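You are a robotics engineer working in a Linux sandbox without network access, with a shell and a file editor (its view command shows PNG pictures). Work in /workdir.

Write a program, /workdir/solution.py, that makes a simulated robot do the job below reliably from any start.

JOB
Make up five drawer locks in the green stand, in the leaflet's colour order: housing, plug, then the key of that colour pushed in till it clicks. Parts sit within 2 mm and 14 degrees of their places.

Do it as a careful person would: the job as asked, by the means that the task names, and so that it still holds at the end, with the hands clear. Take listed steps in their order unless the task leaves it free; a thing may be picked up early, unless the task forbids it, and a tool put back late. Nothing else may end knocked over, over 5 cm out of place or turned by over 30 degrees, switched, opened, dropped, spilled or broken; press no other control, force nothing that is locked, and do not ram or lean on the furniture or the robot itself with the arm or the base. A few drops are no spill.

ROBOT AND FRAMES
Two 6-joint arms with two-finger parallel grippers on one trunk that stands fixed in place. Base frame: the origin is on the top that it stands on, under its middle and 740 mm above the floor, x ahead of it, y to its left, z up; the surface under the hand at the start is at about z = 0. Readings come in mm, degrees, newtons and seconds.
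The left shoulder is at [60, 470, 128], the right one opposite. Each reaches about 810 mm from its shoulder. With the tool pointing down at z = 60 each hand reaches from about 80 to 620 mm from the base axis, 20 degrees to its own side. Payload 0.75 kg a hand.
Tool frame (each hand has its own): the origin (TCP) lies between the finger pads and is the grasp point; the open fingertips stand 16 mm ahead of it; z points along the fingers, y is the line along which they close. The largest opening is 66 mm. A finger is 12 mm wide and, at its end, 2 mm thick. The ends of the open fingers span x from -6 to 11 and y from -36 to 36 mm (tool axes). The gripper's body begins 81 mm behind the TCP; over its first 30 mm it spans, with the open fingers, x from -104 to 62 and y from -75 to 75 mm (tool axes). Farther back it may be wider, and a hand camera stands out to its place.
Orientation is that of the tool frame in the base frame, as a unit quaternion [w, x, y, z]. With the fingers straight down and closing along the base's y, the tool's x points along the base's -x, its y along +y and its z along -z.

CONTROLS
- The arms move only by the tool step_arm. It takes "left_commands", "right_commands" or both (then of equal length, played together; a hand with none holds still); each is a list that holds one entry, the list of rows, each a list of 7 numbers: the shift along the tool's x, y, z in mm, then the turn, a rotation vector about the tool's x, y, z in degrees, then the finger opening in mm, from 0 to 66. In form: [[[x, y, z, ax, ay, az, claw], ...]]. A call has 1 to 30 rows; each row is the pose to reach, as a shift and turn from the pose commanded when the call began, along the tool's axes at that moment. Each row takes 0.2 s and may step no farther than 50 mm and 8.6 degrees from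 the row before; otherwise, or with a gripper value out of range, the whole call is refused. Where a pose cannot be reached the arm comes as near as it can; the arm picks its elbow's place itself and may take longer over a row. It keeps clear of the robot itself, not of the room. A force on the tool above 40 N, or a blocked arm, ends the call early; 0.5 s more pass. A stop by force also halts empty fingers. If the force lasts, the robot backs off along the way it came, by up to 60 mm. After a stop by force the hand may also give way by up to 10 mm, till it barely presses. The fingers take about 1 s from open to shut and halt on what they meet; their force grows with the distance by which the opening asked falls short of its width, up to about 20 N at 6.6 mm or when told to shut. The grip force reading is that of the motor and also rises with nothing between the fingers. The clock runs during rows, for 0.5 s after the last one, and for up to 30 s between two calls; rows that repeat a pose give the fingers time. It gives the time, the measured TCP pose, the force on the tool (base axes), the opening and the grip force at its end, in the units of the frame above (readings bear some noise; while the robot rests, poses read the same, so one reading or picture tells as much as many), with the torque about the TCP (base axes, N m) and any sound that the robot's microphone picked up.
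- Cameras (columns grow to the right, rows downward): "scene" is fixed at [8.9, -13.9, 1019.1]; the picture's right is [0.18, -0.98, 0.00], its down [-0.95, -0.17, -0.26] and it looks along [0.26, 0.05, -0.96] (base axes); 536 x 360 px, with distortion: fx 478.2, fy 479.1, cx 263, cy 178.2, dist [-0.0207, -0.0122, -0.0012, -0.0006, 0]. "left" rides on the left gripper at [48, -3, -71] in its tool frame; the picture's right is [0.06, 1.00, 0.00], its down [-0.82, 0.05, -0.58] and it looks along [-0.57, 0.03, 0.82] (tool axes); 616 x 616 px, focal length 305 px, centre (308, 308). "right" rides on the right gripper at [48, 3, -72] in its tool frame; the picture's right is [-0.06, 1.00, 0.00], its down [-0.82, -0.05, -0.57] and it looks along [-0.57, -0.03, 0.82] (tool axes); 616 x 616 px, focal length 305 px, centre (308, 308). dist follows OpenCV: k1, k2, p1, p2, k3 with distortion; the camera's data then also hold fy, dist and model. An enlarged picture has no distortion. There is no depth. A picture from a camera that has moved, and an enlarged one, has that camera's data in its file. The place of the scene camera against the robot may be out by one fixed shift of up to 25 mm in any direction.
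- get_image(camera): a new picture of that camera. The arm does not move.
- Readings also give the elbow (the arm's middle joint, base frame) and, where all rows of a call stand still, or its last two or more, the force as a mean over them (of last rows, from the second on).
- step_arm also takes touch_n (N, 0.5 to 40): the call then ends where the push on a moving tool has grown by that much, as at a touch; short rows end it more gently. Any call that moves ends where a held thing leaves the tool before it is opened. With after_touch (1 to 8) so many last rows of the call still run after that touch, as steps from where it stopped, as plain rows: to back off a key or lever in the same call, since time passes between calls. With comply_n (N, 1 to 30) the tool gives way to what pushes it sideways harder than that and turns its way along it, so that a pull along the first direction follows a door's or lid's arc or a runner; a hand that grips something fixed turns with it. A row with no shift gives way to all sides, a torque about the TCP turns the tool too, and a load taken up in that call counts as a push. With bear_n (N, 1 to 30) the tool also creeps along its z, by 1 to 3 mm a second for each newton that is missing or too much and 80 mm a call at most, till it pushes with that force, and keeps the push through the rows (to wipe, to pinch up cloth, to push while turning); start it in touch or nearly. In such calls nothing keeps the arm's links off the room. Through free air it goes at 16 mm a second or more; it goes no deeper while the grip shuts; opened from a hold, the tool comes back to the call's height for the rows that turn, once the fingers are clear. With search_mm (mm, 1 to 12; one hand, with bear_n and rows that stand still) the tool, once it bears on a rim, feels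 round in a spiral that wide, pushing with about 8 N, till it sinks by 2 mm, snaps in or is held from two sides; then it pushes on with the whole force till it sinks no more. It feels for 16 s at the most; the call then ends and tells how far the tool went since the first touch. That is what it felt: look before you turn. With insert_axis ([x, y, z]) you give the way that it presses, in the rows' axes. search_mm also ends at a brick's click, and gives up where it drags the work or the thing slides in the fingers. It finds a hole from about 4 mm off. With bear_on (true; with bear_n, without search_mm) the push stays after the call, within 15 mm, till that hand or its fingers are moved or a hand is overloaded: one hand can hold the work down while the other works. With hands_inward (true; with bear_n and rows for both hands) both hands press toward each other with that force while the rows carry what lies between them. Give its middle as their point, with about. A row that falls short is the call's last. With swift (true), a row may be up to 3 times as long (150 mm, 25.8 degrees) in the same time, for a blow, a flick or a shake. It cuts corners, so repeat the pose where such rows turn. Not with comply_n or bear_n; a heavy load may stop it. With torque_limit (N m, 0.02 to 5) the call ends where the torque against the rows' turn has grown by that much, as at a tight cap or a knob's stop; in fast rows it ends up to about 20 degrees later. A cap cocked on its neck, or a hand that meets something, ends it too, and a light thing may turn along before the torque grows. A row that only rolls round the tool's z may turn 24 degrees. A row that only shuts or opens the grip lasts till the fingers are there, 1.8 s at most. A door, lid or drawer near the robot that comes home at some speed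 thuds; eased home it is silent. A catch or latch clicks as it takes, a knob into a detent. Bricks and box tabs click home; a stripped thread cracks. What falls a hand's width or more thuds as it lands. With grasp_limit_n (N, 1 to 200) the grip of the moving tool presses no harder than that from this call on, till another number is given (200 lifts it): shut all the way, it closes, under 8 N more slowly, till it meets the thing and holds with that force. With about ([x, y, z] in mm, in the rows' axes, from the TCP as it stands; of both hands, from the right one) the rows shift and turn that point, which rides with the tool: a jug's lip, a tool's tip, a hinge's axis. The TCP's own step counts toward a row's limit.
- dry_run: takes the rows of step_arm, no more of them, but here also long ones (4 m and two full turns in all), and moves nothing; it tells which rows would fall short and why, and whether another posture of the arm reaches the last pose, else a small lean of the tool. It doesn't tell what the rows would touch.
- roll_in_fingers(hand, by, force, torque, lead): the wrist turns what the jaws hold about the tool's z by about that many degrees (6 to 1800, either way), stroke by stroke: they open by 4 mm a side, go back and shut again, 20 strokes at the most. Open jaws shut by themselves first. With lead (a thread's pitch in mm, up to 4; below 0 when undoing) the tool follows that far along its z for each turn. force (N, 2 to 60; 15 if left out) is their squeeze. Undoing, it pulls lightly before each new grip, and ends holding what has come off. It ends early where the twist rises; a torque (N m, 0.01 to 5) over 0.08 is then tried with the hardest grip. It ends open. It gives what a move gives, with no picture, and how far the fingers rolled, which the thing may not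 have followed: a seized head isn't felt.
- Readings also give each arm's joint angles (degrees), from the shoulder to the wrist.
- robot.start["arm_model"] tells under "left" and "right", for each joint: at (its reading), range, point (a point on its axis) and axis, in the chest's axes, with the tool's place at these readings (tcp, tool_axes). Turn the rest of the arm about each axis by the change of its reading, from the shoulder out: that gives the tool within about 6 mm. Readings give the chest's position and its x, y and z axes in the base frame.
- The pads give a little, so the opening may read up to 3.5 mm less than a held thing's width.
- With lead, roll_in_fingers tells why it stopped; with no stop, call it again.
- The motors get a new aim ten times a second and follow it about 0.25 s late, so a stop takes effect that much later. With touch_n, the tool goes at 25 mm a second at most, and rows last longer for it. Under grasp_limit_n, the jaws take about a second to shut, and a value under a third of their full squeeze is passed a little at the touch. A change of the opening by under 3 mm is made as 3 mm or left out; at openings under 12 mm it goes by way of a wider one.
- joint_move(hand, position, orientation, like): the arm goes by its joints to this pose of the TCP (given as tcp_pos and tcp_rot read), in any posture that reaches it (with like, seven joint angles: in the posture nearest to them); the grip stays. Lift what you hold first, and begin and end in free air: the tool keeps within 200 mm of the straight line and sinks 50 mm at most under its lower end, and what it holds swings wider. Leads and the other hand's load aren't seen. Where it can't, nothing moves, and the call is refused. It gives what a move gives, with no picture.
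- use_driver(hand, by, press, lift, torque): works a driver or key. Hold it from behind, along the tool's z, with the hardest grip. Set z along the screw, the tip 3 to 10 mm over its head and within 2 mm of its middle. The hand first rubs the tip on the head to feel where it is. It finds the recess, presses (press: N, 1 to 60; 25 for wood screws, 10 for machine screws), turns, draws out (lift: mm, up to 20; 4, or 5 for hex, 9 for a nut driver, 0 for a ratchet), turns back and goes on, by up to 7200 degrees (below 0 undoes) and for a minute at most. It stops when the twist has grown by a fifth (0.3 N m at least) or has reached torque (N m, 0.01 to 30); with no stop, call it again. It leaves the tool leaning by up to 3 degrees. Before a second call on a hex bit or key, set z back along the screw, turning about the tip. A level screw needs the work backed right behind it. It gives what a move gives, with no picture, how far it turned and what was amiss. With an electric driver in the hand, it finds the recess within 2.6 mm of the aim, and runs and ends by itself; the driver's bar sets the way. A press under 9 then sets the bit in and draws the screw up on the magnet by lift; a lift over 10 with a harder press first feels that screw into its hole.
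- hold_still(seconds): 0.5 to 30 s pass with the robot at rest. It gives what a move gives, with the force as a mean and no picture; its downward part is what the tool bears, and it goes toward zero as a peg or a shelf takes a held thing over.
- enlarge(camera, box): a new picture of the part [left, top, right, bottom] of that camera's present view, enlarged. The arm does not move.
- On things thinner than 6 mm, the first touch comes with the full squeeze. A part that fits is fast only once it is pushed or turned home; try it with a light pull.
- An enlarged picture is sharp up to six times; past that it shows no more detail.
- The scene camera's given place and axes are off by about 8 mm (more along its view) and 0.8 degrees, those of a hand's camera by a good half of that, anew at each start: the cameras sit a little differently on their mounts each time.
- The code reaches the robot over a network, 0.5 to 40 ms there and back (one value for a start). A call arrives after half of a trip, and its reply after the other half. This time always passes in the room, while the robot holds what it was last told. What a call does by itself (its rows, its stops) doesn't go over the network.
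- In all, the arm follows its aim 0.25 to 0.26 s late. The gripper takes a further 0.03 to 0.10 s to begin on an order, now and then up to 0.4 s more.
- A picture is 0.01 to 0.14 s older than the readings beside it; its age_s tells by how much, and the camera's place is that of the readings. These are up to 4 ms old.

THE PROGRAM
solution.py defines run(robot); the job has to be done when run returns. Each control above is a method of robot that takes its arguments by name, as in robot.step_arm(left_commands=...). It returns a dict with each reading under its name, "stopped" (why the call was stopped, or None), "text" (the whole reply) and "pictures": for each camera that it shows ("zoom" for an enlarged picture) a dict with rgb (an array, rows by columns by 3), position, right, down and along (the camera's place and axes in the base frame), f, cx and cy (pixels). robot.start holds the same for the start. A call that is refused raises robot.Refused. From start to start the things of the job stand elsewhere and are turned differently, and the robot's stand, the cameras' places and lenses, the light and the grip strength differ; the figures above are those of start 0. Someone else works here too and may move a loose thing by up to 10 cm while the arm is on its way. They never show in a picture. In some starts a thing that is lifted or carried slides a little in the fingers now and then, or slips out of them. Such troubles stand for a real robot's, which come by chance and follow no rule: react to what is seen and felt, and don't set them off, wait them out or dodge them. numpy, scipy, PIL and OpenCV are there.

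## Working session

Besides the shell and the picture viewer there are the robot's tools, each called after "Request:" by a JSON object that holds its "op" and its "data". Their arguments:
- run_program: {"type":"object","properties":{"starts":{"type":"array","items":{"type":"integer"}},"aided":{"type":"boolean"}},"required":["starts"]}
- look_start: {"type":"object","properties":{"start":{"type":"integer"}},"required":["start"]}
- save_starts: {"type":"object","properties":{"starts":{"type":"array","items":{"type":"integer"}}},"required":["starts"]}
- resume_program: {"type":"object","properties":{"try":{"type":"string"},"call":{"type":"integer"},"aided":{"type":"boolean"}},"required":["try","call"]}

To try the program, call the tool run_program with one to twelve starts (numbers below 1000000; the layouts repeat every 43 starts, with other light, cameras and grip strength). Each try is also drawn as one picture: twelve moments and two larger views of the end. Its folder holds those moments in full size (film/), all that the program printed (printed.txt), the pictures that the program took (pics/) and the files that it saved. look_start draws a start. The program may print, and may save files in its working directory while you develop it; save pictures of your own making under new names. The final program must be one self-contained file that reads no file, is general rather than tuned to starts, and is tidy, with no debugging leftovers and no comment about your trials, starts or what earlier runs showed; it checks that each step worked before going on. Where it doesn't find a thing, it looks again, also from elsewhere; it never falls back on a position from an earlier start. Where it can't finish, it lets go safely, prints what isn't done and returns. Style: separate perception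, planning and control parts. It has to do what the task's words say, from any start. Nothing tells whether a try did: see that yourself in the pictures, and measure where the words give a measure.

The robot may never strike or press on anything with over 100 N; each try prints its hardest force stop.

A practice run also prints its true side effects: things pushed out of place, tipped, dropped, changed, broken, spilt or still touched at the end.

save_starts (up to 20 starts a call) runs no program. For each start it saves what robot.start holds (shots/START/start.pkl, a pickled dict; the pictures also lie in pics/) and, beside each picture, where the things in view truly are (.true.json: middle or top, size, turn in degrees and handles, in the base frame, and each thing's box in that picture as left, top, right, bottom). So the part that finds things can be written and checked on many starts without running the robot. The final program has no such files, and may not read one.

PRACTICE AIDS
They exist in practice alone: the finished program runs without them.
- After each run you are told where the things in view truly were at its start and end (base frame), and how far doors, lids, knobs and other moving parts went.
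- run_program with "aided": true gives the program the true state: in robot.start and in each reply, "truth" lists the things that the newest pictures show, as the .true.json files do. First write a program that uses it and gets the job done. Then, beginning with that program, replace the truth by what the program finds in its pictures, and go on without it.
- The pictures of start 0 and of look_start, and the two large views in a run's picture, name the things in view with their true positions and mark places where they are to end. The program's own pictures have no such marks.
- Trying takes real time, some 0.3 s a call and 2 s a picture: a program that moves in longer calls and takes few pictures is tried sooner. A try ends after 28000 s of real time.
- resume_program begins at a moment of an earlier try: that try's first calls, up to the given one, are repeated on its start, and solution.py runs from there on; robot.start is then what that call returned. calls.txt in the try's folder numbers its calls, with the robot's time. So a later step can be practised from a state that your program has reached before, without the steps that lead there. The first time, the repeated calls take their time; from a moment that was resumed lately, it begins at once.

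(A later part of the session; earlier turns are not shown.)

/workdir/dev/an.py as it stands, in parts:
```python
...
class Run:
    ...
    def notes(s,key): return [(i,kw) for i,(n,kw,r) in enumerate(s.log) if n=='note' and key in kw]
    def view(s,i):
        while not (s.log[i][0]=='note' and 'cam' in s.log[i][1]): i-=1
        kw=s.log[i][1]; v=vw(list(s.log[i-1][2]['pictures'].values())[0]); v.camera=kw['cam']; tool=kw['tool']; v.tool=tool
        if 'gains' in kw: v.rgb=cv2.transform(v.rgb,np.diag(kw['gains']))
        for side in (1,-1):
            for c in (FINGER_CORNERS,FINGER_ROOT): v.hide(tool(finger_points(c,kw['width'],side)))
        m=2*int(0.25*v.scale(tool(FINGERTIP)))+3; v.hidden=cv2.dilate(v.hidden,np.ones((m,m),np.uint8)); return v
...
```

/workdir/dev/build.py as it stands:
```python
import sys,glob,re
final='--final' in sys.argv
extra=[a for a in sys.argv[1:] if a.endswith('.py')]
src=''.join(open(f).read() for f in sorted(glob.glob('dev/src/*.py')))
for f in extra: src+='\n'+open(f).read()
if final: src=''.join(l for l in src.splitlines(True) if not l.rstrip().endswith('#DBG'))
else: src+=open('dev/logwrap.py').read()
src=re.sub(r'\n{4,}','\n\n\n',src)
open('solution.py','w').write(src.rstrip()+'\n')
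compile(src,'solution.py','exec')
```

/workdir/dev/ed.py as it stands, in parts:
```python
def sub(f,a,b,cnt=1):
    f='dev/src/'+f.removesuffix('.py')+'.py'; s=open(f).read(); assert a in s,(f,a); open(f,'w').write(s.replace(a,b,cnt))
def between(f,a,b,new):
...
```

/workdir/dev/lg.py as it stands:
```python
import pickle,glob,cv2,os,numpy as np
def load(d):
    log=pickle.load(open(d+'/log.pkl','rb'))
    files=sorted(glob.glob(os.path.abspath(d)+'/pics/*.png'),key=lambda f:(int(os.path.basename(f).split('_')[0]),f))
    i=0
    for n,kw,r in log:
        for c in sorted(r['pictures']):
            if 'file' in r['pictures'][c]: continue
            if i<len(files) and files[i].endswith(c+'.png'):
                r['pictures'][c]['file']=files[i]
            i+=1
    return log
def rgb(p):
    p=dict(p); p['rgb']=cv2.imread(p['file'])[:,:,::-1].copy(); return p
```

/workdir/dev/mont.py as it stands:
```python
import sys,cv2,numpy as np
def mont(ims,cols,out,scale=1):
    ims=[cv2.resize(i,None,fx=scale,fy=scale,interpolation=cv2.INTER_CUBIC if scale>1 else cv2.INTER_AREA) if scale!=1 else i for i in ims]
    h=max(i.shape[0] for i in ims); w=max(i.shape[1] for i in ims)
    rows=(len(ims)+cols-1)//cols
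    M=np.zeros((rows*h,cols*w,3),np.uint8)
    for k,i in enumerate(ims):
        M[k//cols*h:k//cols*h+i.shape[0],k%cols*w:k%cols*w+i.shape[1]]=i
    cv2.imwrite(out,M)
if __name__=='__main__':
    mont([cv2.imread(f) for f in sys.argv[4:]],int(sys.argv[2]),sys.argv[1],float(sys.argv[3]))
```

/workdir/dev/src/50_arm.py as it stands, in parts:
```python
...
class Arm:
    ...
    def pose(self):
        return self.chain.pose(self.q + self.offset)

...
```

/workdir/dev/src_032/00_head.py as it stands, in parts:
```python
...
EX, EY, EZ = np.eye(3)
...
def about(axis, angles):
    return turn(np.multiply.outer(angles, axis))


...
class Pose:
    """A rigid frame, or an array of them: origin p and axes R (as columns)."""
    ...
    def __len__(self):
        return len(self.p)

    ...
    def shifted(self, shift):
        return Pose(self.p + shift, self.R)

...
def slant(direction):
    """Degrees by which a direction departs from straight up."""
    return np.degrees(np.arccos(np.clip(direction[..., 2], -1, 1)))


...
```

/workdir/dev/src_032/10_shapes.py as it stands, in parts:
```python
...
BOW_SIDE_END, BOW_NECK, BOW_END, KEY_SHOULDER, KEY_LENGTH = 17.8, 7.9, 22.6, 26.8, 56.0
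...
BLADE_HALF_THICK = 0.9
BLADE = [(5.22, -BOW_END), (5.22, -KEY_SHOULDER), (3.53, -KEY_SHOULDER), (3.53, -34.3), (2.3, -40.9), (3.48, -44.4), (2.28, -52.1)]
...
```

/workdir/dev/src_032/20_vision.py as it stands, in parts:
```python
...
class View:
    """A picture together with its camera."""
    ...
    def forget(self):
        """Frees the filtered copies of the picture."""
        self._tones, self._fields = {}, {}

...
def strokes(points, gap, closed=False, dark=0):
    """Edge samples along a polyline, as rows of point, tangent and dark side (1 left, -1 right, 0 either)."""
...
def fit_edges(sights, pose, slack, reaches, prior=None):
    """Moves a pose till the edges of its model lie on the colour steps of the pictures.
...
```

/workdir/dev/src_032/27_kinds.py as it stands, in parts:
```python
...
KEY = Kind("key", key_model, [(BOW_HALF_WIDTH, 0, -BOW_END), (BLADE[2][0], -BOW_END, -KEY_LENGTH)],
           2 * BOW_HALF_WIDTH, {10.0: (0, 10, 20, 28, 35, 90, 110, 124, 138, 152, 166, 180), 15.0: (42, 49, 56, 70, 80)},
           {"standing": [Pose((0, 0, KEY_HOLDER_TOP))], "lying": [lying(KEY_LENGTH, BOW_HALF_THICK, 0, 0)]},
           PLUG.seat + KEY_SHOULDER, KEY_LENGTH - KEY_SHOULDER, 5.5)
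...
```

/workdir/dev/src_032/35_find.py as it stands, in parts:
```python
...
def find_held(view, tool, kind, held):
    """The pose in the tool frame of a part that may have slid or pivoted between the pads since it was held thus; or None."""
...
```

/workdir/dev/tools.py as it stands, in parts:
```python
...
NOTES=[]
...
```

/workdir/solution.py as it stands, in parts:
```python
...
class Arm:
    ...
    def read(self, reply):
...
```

```bash
cd /workdir && python3 - <<'E'
import pickle,numpy as np
rows=pickle.load(open('dev/t40.pkl','rb'))
for k in ('housing','plug','key'):
    e=np.array([abs(r[5]-r[6]) for r in rows if r[2]==k]); print(k,len(e),np.percentile(e,[50,90,99]).round(1))
for r in rows:
    if abs(r[5]-r[6])>2.6: print(*r[:7],r[9])
print([ (r[0][4:],r[1],r[3]) for r in rows if r[2]=='key' and 38<r[3]<100].__len__())
E
```

```text
housing 556 [0.4 1.  1.5]
plug 490 [0.3 0.7 1. ]
key 498 [ 0.6  1.3 11. ]
032_start16 1103 key 55 0.64 0.2 3 1.6
032_start29 1786 key 58 0.59 99.9 90 9.2
033_start47 1394 key 156 0.62 171.4 156 32.0
033_start56 1691 key 69 0.58 9.6 1 10.7
033_start56 1724 key 70 0.6 0.6 12 1.8
033_start56 1763 key 82 0.59 12.2 1 12.5
033_start56 1786 key 85 0.64 3.7 12 3.2
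033_start56 1805 key 84 0.64 1.7 14 1.0
033_start56 1818 key 85 0.65 2.0 13 0.9
033_start56 1847 key 85 0.63 2.5 16 0.8
39
```

```bash
cd /workdir && export OMP_NUM_THREADS=1 OPENBLAS_NUM_THREADS=1; cat > dev/t41.py <<'E'
from an import *
import tools
cases=[]
if not os.path.exists('dev/t41.pkl'):
  for d in sorted(glob.glob('runs/02[6-9]_start*')+glob.glob('runs/03[0-3]_start*')):
    try: R=Run(d)
    except Exception as e: continue
    n=0
    for i,kw in R.notes('held'):
        if kw['kind']!='key': continue
        lean=float(slant(-kw['held'].R[:,2])); n+=1
        if lean<25 and n%9: continue
        j=i
        while not (R.log[j][0]=='note' and 'cam' in R.log[j][1]): j-=1
        tool=R.log[j][1]['tool']; T=R.log[j-1][2].get('truth',[]); m=(tool*kw['held'])(KEY.middle)
        c=[(np.linalg.norm(m-t['centre']),k) for k,t in enumerate(T) if t['name'].endswith(' key')]
        if not c or min(c)[0]>20: continue
        v=R.view(i); cases.append((d[5:],i,v.__dict__,(kw['guess'].p,kw['guess'].R),T[min(c)[1]]['tilt'],lean))
        for a in ('camera','tool'): v.__dict__[a]=(v.__dict__[a].p,v.__dict__[a].R)
  pickle.dump(cases,open('dev/t41.pkl','wb'))
cases=pickle.load(open('dev/t41.pkl','rb'))
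def mv(dd):
    v=View.__new__(View); v.__dict__.update(dd); v.camera=Pose(*dd['camera']); v.tool=Pose(*dd['tool']); v.forget(); return v
base=key_model
def variant(cross,dense):
    def km(gap=1.0,seated=False):
        m=base(gap,seated)
        def model(eye):
            e=m(eye)
            if seated: return e
            x=np.sign(eye[0])*BLADE_HALF_THICK; y,z=BLADE[-1]; P=[e]
            if cross: P.append(strokes([(x,y,z),(x,-y,z)],cross*gap))
            if dense: P.append(strokes([(x,y,z),(0,0,-KEY_LENGTH),(x,-y,z)],dense*gap))
            return np.vstack(P)
        return model
    return km
if __name__=='__main__':
  res={}
  for name in sys.argv[1:]:
    KEY.model=variant(*map(float,name.split(','))); out=[]
    for d,i,dd,g,tilt,lean in cases:
        v=mv(dd); h=find_held(v,v.tool,KEY,Pose(*g))
        out.append((np.nan if h is None else float(slant((v.tool*h).R[:,2]))-tilt, NOTES[-1]['score']))
    out=np.array(out); res[name]=out; hi=np.array([c[5]>25 for c in cases])
    print(name,len(out),hi.sum(),'hi',np.nanpercentile(np.abs(out[hi,0]),[50,75,90]).round(1),(np.abs(out[hi,0])>3).sum(),'lo',np.nanpercentile(np.abs(out[~hi,0]),[50,75,90]).round(1),'score',np.percentile(out[:,1],[5,50]).round(2),flush=True)
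  for k,c in enumerate(cases):
    if any(not abs(r[k,0])<3 for r in res.values()): print(c[0],c[1],round(c[5]),c[4],*['%5.1f/%.2f'%tuple(r[k]) for r in res.values()])
E
timeout 560 python3 dev/t41.py 0,0 0.8,0 0.3,0 0.3,0.6
```

```text
0,0 109 72 hi [ 0.9  1.8 10.9] 11 lo [0.4 0.7 1. ] score [0.58 0.68]
0.8,0 109 72 hi [ 0.8  1.9 10.7] 12 lo [0.4 0.8 1. ] score [0.57 0.67]
0.3,0 109 72 hi [ 0.9  1.9 11.1] 13 lo [0.4 0.8 1. ] score [0.56 0.67]
0.3,0.6 109 72 hi [ 0.8  1.7 10.6] 10 lo [0.4 0.8 1. ] score [0.57 0.66]
027_start24 1942 95 86  50.4/0.50  39.7/0.54  39.5/0.50  39.0/0.50
027_start24 1947 97 39  53.1/0.49  53.1/0.48  53.1/0.47  53.1/0.44
027_start24 2025 49 90   0.8/0.61   0.6/0.61   3.3/0.55   0.6/0.61
032_start29 1786 58 90   9.9/0.59   5.1/0.63   5.1/0.64   5.1/0.62
032_start32 1374 49 90   2.4/0.62   6.9/0.61   2.0/0.62   2.0/0.59
033_start47 1394 156 156  15.4/0.62  14.9/0.64  15.4/0.64  15.4/0.63
033_start56 1602 47 90   1.9/0.54   3.5/0.56   1.9/0.56   1.9/0.56
033_start56 1660 58 14  -0.4/0.62  -0.6/0.61  18.2/0.61  -0.4/0.61
033_start56 1691 69 1   8.6/0.58   2.0/0.56   8.8/0.56   1.8/0.58
033_start56 1724 70 12 -11.4/0.60 -11.3/0.59 -11.1/0.58 -10.9/0.56
033_start56 1763 82 1  11.2/0.59  12.1/0.59  12.3/0.60  11.9/0.58
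033_start56 1786 85 12  -8.3/0.64  -8.3/0.63  -8.2/0.63  -8.3/0.63
033_start56 1805 84 14 -12.3/0.64 -12.4/0.64 -12.4/0.63 -12.4/0.64
033_start56 1818 85 13 -11.0/0.65 -10.9/0.65 -10.9/0.65 -11.0/0.65
033_start56 1847 85 16 -13.5/0.63 -13.7/0.63 -14.0/0.63 -13.9/0.64
```

```bash
cd /workdir && export OMP_NUM_THREADS=1 OPENBLAS_NUM_THREADS=1; cat > dev/t42.py <<'E'
from t41 import *
KEY.model=variant(*map(float,sys.argv[1].split(',')))
for d,i,dd,g,tilt,lean in cases:
    if (d,i) not in [('032_start29',1786),('032_start32',1374),('033_start56',1602),('033_start56',1623),('033_start56',1660),('033_start56',1691),('033_start56',1724),('033_start56',1763),('033_start56',1805),('033_start47',1394)]: continue
    v=mv(dd); h=find_held(v,v.tool,KEY,Pose(*g)); c=h(-11*EZ); s=''
    for a in range(-18,19,3):
        gs=v.tool*Pose(c,about(EY,a))*h.shifted(-c)
        f=fit_edges([(v,KEY.model())],gs,[2,2,2,1,1,1],[1.5,1,0.7,0.5,0.35,0.3])
        s+=' %d:%.0f'%(slant(f.pose.R[:,2]),f.evidence)
    print(d,i,'true',tilt,'|',s)
E
python3 dev/t42.py 0,0; echo; python3 dev/t42.py 0.3,0.6
```

```text
032_start29 1786 true 90 |  82:15 88:27 91:33 93:41 98:66 99:68 100:72 101:70 102:65 104:63 109:40 112:35 115:21
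032_start32 1374 true 90 |  75:34 75:34 80:30 84:41 91:69 92:70 92:70 92:70 93:64 99:49 101:43 105:26 109:31
033_start47 1394 true 156 |  169:-28 172:-35 174:-25 178:-26 178:-17 174:-5 171:61 167:31 166:6 161:4 160:3 154:-7 152:-6
033_start56 1602 true 90 |  75:33 76:32 80:39 84:37 88:43 91:56 91:56 92:56 96:45 98:43 100:36 105:25 110:30
033_start56 1660 true 14 |  3:43 1:47 3:50 7:46 12:66 13:68 13:69 14:69 19:62 22:73 24:72 26:64 29:59
033_start56 1691 true 1 |  6:47 4:51 0:57 2:58 4:60 8:61 10:65 13:61 15:62 18:62 21:59 22:58 24:51
033_start56 1724 true 12 |  17:44 13:47 10:56 6:54 5:58 1:67 0:68 3:62 5:61 8:60 11:57 13:53 15:48
033_start56 1763 true 1 |  4:54 4:61 2:57 4:49 9:60 11:63 13:64 14:64 16:62 18:57 23:38 25:36 26:31
033_start56 1805 true 14 |  18:71 16:69 11:65 7:70 4:73 2:76 1:77 1:75 3:71 4:65 11:51 13:51 14:46

032_start29 1786 true 90 |  78:33 81:33 89:50 90:54 94:75 94:75 95:82 95:83 98:53 99:46 106:37 108:32 111:34
032_start32 1374 true 90 |  75:25 75:24 80:33 85:31 91:76 91:76 92:76 92:77 93:55 99:40 100:39 104:19 109:23
033_start47 1394 true 156 |  170:-25 172:-43 175:-34 178:-33 176:-12 175:-7 171:72 168:24 165:6 162:-3 159:-1 155:-15 152:-15
033_start56 1602 true 90 |  75:25 76:23 79:31 86:28 88:37 91:67 91:67 92:67 97:37 99:35 100:27 105:17 110:15
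033_start56 1660 true 14 |  3:42 0:40 3:46 6:40 13:74 13:76 13:77 14:76 22:76 22:77 22:72 29:59 31:60
033_start56 1691 true 1 |  15:30 12:30 6:43 5:45 2:66 2:69 2:69 3:69 10:58 11:58 15:54 18:54 20:53
033_start56 1724 true 12 |  17:47 13:43 8:58 8:58 7:56 1:64 1:67 2:64 4:61 9:60 11:62 12:61 13:57
033_start56 1763 true 1 |  3:49 1:24 4:36 8:50 10:63 12:68 13:71 14:71 15:66 17:58 24:36 25:34 26:29
033_start56 1805 true 14 |  18:64 12:58 8:62 4:73 3:82 1:85 1:86 2:85 3:80 4:74 12:55 13:52 14:48
```

```bash
cd /workdir && export OMP_NUM_THREADS=1 OPENBLAS_NUM_THREADS=1; python3 dev/build.py --final; wc solution.py; python3 -m pyflakes solution.py 2>&1 | head; python3 - <<'E'
import re,ast,collections
s=open('solution.py').read(); L=s.splitlines()
print([sum(len(l)>n for l in L) for n in (100,120,130,140,150)])
t=ast.parse(s)
names=collections.Counter(re.findall(r'[A-Za-z_]\w*',s))
defs=[]
for n in ast.walk(t):
    if isinstance(n,(ast.FunctionDef,ast.ClassDef)): defs.append(n.name)
    if isinstance(n,ast.Name) and isinstance(n.ctx,ast.Store): defs.append(n.id)
    if isinstance(n,ast.Attribute) and isinstance(n.ctx,ast.Store): defs.append(n.attr)
    if isinstance(n,ast.arg): defs.append(n.arg)
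print('single use',sorted({d for d in defs if names[d]<2}))
# unused locals/args
for f in ast.walk(t):
    if isinstance(f,ast.FunctionDef):
        st={n.id for n in ast.walk(f) if isinstance(n,ast.Name) and isinstance(n.ctx,ast.Store)}|{a.arg for a in f.args.args}
        ld={n.id for n in ast.walk(f) if isinstance(n,ast.Name) and isinstance(n.ctx,ast.Load)}
        u=st-ld-{'_','self'}
        if u: print(f.name,u)
at=collections.Counter(n.attr for n in ast.walk(t) if isinstance(n,ast.Attribute) and isinstance(n.ctx,ast.Load))
print('attrs never read',{n.attr for n in ast.walk(t) if isinstance(n,ast.Attribute) and isinstance(n.ctx,ast.Store) and not at[n.attr]})
print('no docstring',[f.name for f in ast.walk(t) if isinstance(f,(ast.FunctionDef,ast.ClassDef)) and not ast.get_docstring(f) and f.end_lineno-f.lineno>7 and not f.name.startswith('__')])
E
grep -n "note(\|DBG\|open(\|import" solution.py; awk 'length>132 {print FILENAME":"FNR": "length}' solution.py | wc -l
```

```text
  2414  15769 127052 solution.py
python3.13: No module named pyflakes
[336, 115, 45, 11, 0]
single use ['__bool__', '__call__', '__getitem__', '__len__', '__mul__']
slide_scores {'uv'}
stand_off {'arm'}
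calibrate {'k'}
attrs never read set()
no docstring ['housing_model', 'plug_model', 'key_model', 'Job', 'project', 'model', 'read', 'measure_eye', 'find_stand_again', 'run', 'drag', 'take', 'deliver', 'set_down', 'work']
1:from contextlib import suppress
2:from itertools import cycle
4:import numpy as np
5:import cv2
6:from scipy.optimize import linear_sum_assignment
7:from scipy.spatial.transform import Rotation
40
```

```bash
cd /workdir && awk 'length>130 && !/#DBG/ {print FILENAME":"FNR":"$0}' dev/src/*.py | sed 's#dev/src/##'
```

```text
10_shapes.py:40:BLADE = [(5.22, -BOW_END), (5.22, -KEY_SHOULDER), (3.53, -KEY_SHOULDER), (3.53, -34.3), (2.3, -40.9), (3.48, -44.4), (2.28, -52.1)]
10_shapes.py:62:    body = [(54, 0, -79, 21), (38, 0, -98, 24), (-88, 0, -113, 33), (-58, 0, -113, 33), (0, 0, -125, 46), (0, 0, -165, 46), (0, 0, -200, 50)]
25_models.py:71:    half = np.vstack([BORE_RADIUS * np.c_[np.cos(arc), np.sin(arc)], [(NOTCH_HALF_WIDTH, NOTCH_END), (-NOTCH_HALF_WIDTH, NOTCH_END)]])
25_models.py:78:    parts = [notched_bore(0, 0.7 * gap, dark), ring(FLANGE_RADIUS, -FLANGE_CHAMFER, count), ring(FLANGE_RADIUS, -FLANGE_THICK, count),
25_models.py:104:        parts += [ring(PLUG_RADIUS, -PLUG_BODY_END, count // 2), ring(3.8, -step, count // 4), rectangle(*TANG, -PLUG_LENGTH, 1.5 * gap)]
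25_models.py:110:                parts.append(strokes([(x, s * root, face), (x, s * WAFER_END, face), (-x, s * WAFER_END, face), (-x, s * root, face)], 2.2 * gap))
25_models.py:149:    solids = [((-BOW_HALF_THICK, -y, -z), (BOW_HALF_THICK, y, 0)) for y, z in ((BOW_HALF_WIDTH, BOW_SIDE_END), (BOW_NECK + 1, BOW_END))]
25_models.py:184:    seated = [(kind.model(0.6 * gap, seated=True), lock.parts[kind], kind is list(lock.parts)[-1]) for lock in locks for kind in lock.parts]
27_kinds.py:33:        return np.vstack([ring(r + margin, z, 16)[:, :3] for r, top, bottom in self.drums for z in (top + margin, bottom - margin)])
27_kinds.py:49:                "lying": [lying(HOUSING_LENGTH, 10.0, 8, 0), lying(HOUSING_LENGTH, 10.5, 5, 60), lying(HOUSING_LENGTH, 10.5, 5, 120)]},
27_kinds.py:54:             "lying": [lying(PLUG_LENGTH, 6.7 + 0.7 * (roll % 180 > 0), 3 * (roll % 180 == 0), roll) for roll in (0, 90, 180, 270)]},
27_kinds.py:64:    """A part as it was seen: misfits tell how unlike each colour it looked, support how sure the find is; lock is where it sticks."""
35_find.py:12:    misfits = {name: max(abs(wrap(hue - own)) / stray, least / max(saturation, 0.01)) for name, (own, stray, least) in HUES.items()}
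35_find.py:42:    fit = max((fit_edges([(view, leaflet_model())], pose, [10, 10, 3, 1, 1, 3], [8, 6, 4, 3, 2]) for pose in poses), key=lambda fit: fit.evidence)
35_find.py:79:        scores.append(cv2.filter2D(wood, -1, np.float32(1.0 * (out < 0) - 0.7 * ((out > 0) & (out < 12))) / (out < 0).sum()).ravel())
35_find.py:83:        near = [view for view in views if view.shows(view.project(cells[k] + np.outer([-80, 0, 80], about(EZ, yaws[which[k]])[:, 0]))).any()]
35_find.py:143:    return [floor for floor, mark in marks.items() if floor in world.floors(mark, 11) and not world.hides(mark[None] + 4 * EZ, view.camera.p)[0]]
35_find.py:147:    """Rough poses of a part. Its mark is so high over what it rests on; or over the table, if it is upheld by more than a floor."""
35_find.py:228:        if part and world.has_room(part.middle) and all(part.support > rival.support for rival in fitted + found if clash(part, rival)):
35_find.py:264:    return [fit_edges([(other, unhidden(KEY.model(), start, world)) for other in views], start, [4, 4, 4, 10, 10, 10], [3, 2.5, 2, 1.5, 1.2, 1])
35_find.py:271:    spots = [(view, uv) for view, uv, _ in spots_in(views, world) if tinged(view, uv, colour) and not any(covers(view, part, uv) for part in known)]
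35_find.py:277:            best, second = sorted((rated(sight, KEY, pose, False, world) for sight, pose in zip(sights, poses)), key=lambda part: -part.support)[:2]
35_find.py:298:    """The new finds that count and the known parts that they leave; a weak find doesn't oust a better one, least of all an unlike one."""
35_find.py:331:    starts = hunt(view, coarse(guess.inv()(view.camera.p)), guess.p + steps, turns, [0.8, along / 2, tilt / 2, spin / 2], [1.2, 0.9, 0.6], 3, 800)
35_find.py:334:    fits += [fit_edges([(view, model)], guess, loose, reaches) for reaches in ([2.5, 2, 1.5, 1, 0.7, 0.5, 0.35, 0.3], [0.7, 0.5, 0.35, 0.3])]
35_find.py:346:        other = max((locate(view, kind, guess, (2.0, 2.5, 6, 8), possible=centred) for guess in guesses), key=lambda fit: fit.evidence)
35_find.py:355:    fits = [fit_edges([(view, lambda eye: edges)], guess.shifted(shift), [slack, slack, 2, 0.5, 0.5, 1], [2.5, 2, 1.5, 1, 0.7, 0.5], guess)
35_find.py:373:        fits += [locate(view, kind, seat.shifted(height * EZ), (1.5, 2.5, 5, 8), seated=True) for height in np.arange(3, kind.entry + 3, 5)]
35_find.py:381:        return stand.inv() * Pose(view.on_level(view.project(fit.pose.p), seat.p[2]), seat.R @ about(EZ, (seat.inv() * fit.pose).yaw))
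40_kin.py:87:        near = (z < high[2] + margin) & (x > low[0] - margin) & (x < high[0] + margin) & (y > low[1] - margin) & (y < high[1] + margin)
45_plan.py:14:        R = about(EZ, np.arange(0, 360.0, 180 if kind is KEY else 15))[:, None] @ DOWN @ about(EY, np.union1d(leans, np.negative(leans)))
45_plan.py:115:        gaps = clearance(rays.reshape(-1, len(steps), 3), np.full(len(steps), 3.0), self.world.solids(self.part, filled=False), 1.0)
45_plan.py:119:        """Each arm's costs for a poor view from over these poses, for turns that have failed, and for leaving the posture that it has."""
45_plan.py:134:        costs = np.array([hold_costs(arm, self.kind.opening, tools, floor, self.solids, 7.0 if self.kind is KEY else 4.0) for arm in self.arms])
45_plan.py:160:        costs += self.leanings(tools, *wishes)[:, None] + 20 * np.arange(len(shares))[:, None, None] - 4 * gains[best, None, None, None]
60_scout.py:144:                    world.parts = sort_out([part for part in world.parts if part not in keys and not clash(part, fallen)] + [fallen], world)
60_scout.py:205:        same = [new for new in found if new in world.parts and new.kind is part.kind and (new.kind is HOUSING or new.colour == part.colour)]
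70_job.py:31:        """Arm and tool pose for a grasp; where none fits, or only an awkward one that has failed before, for a drag with its pull."""
70_job.py:84:            arm.go(start.shifted(share * pull + (arm.pose.p[2] - start.p[2] - 1.5 * (arm.force[2] < 7)) * EZ), step=4, pressing=True)
70_job.py:99:        fit = locate(arm.look(part.middle, 70), kind, part.pose, (1.2, 1.5, 2, 4), seated=bool(part.lock) or kind is KEY and part.standing)
70_job.py:118:        self.entered = kind is KEY and bool(part.lock) and (self.world.stand.inv() * fit.pose).p[2] < kind.seat + kind.entry - kind.lead
70_job.py:120:            arm.go(arm.pose.shifted(aside * (kind is not KEY) + 6 * EZ), arm.pose.shifted(aside * (kind is not KEY) + 25 * EZ), step=8)
70_job.py:136:        load = np.array([(*self.held(z * EZ), radius) for radius, top, bottom in self.kind.drums for z in np.linspace(top, bottom, 3)])
70_job.py:263:        costs = arm.chain.strain(arm.chain.reach(tools.shifted(30 * EZ))) + 0.1 * np.linalg.norm(tools.p - arm.pose.p, axis=1) - room
70_job.py:342:        return [f"the {kind.name} of the {lock.colour} lock" for lock in self.world.locks for kind in KINDS if kind not in lock.parts]
```

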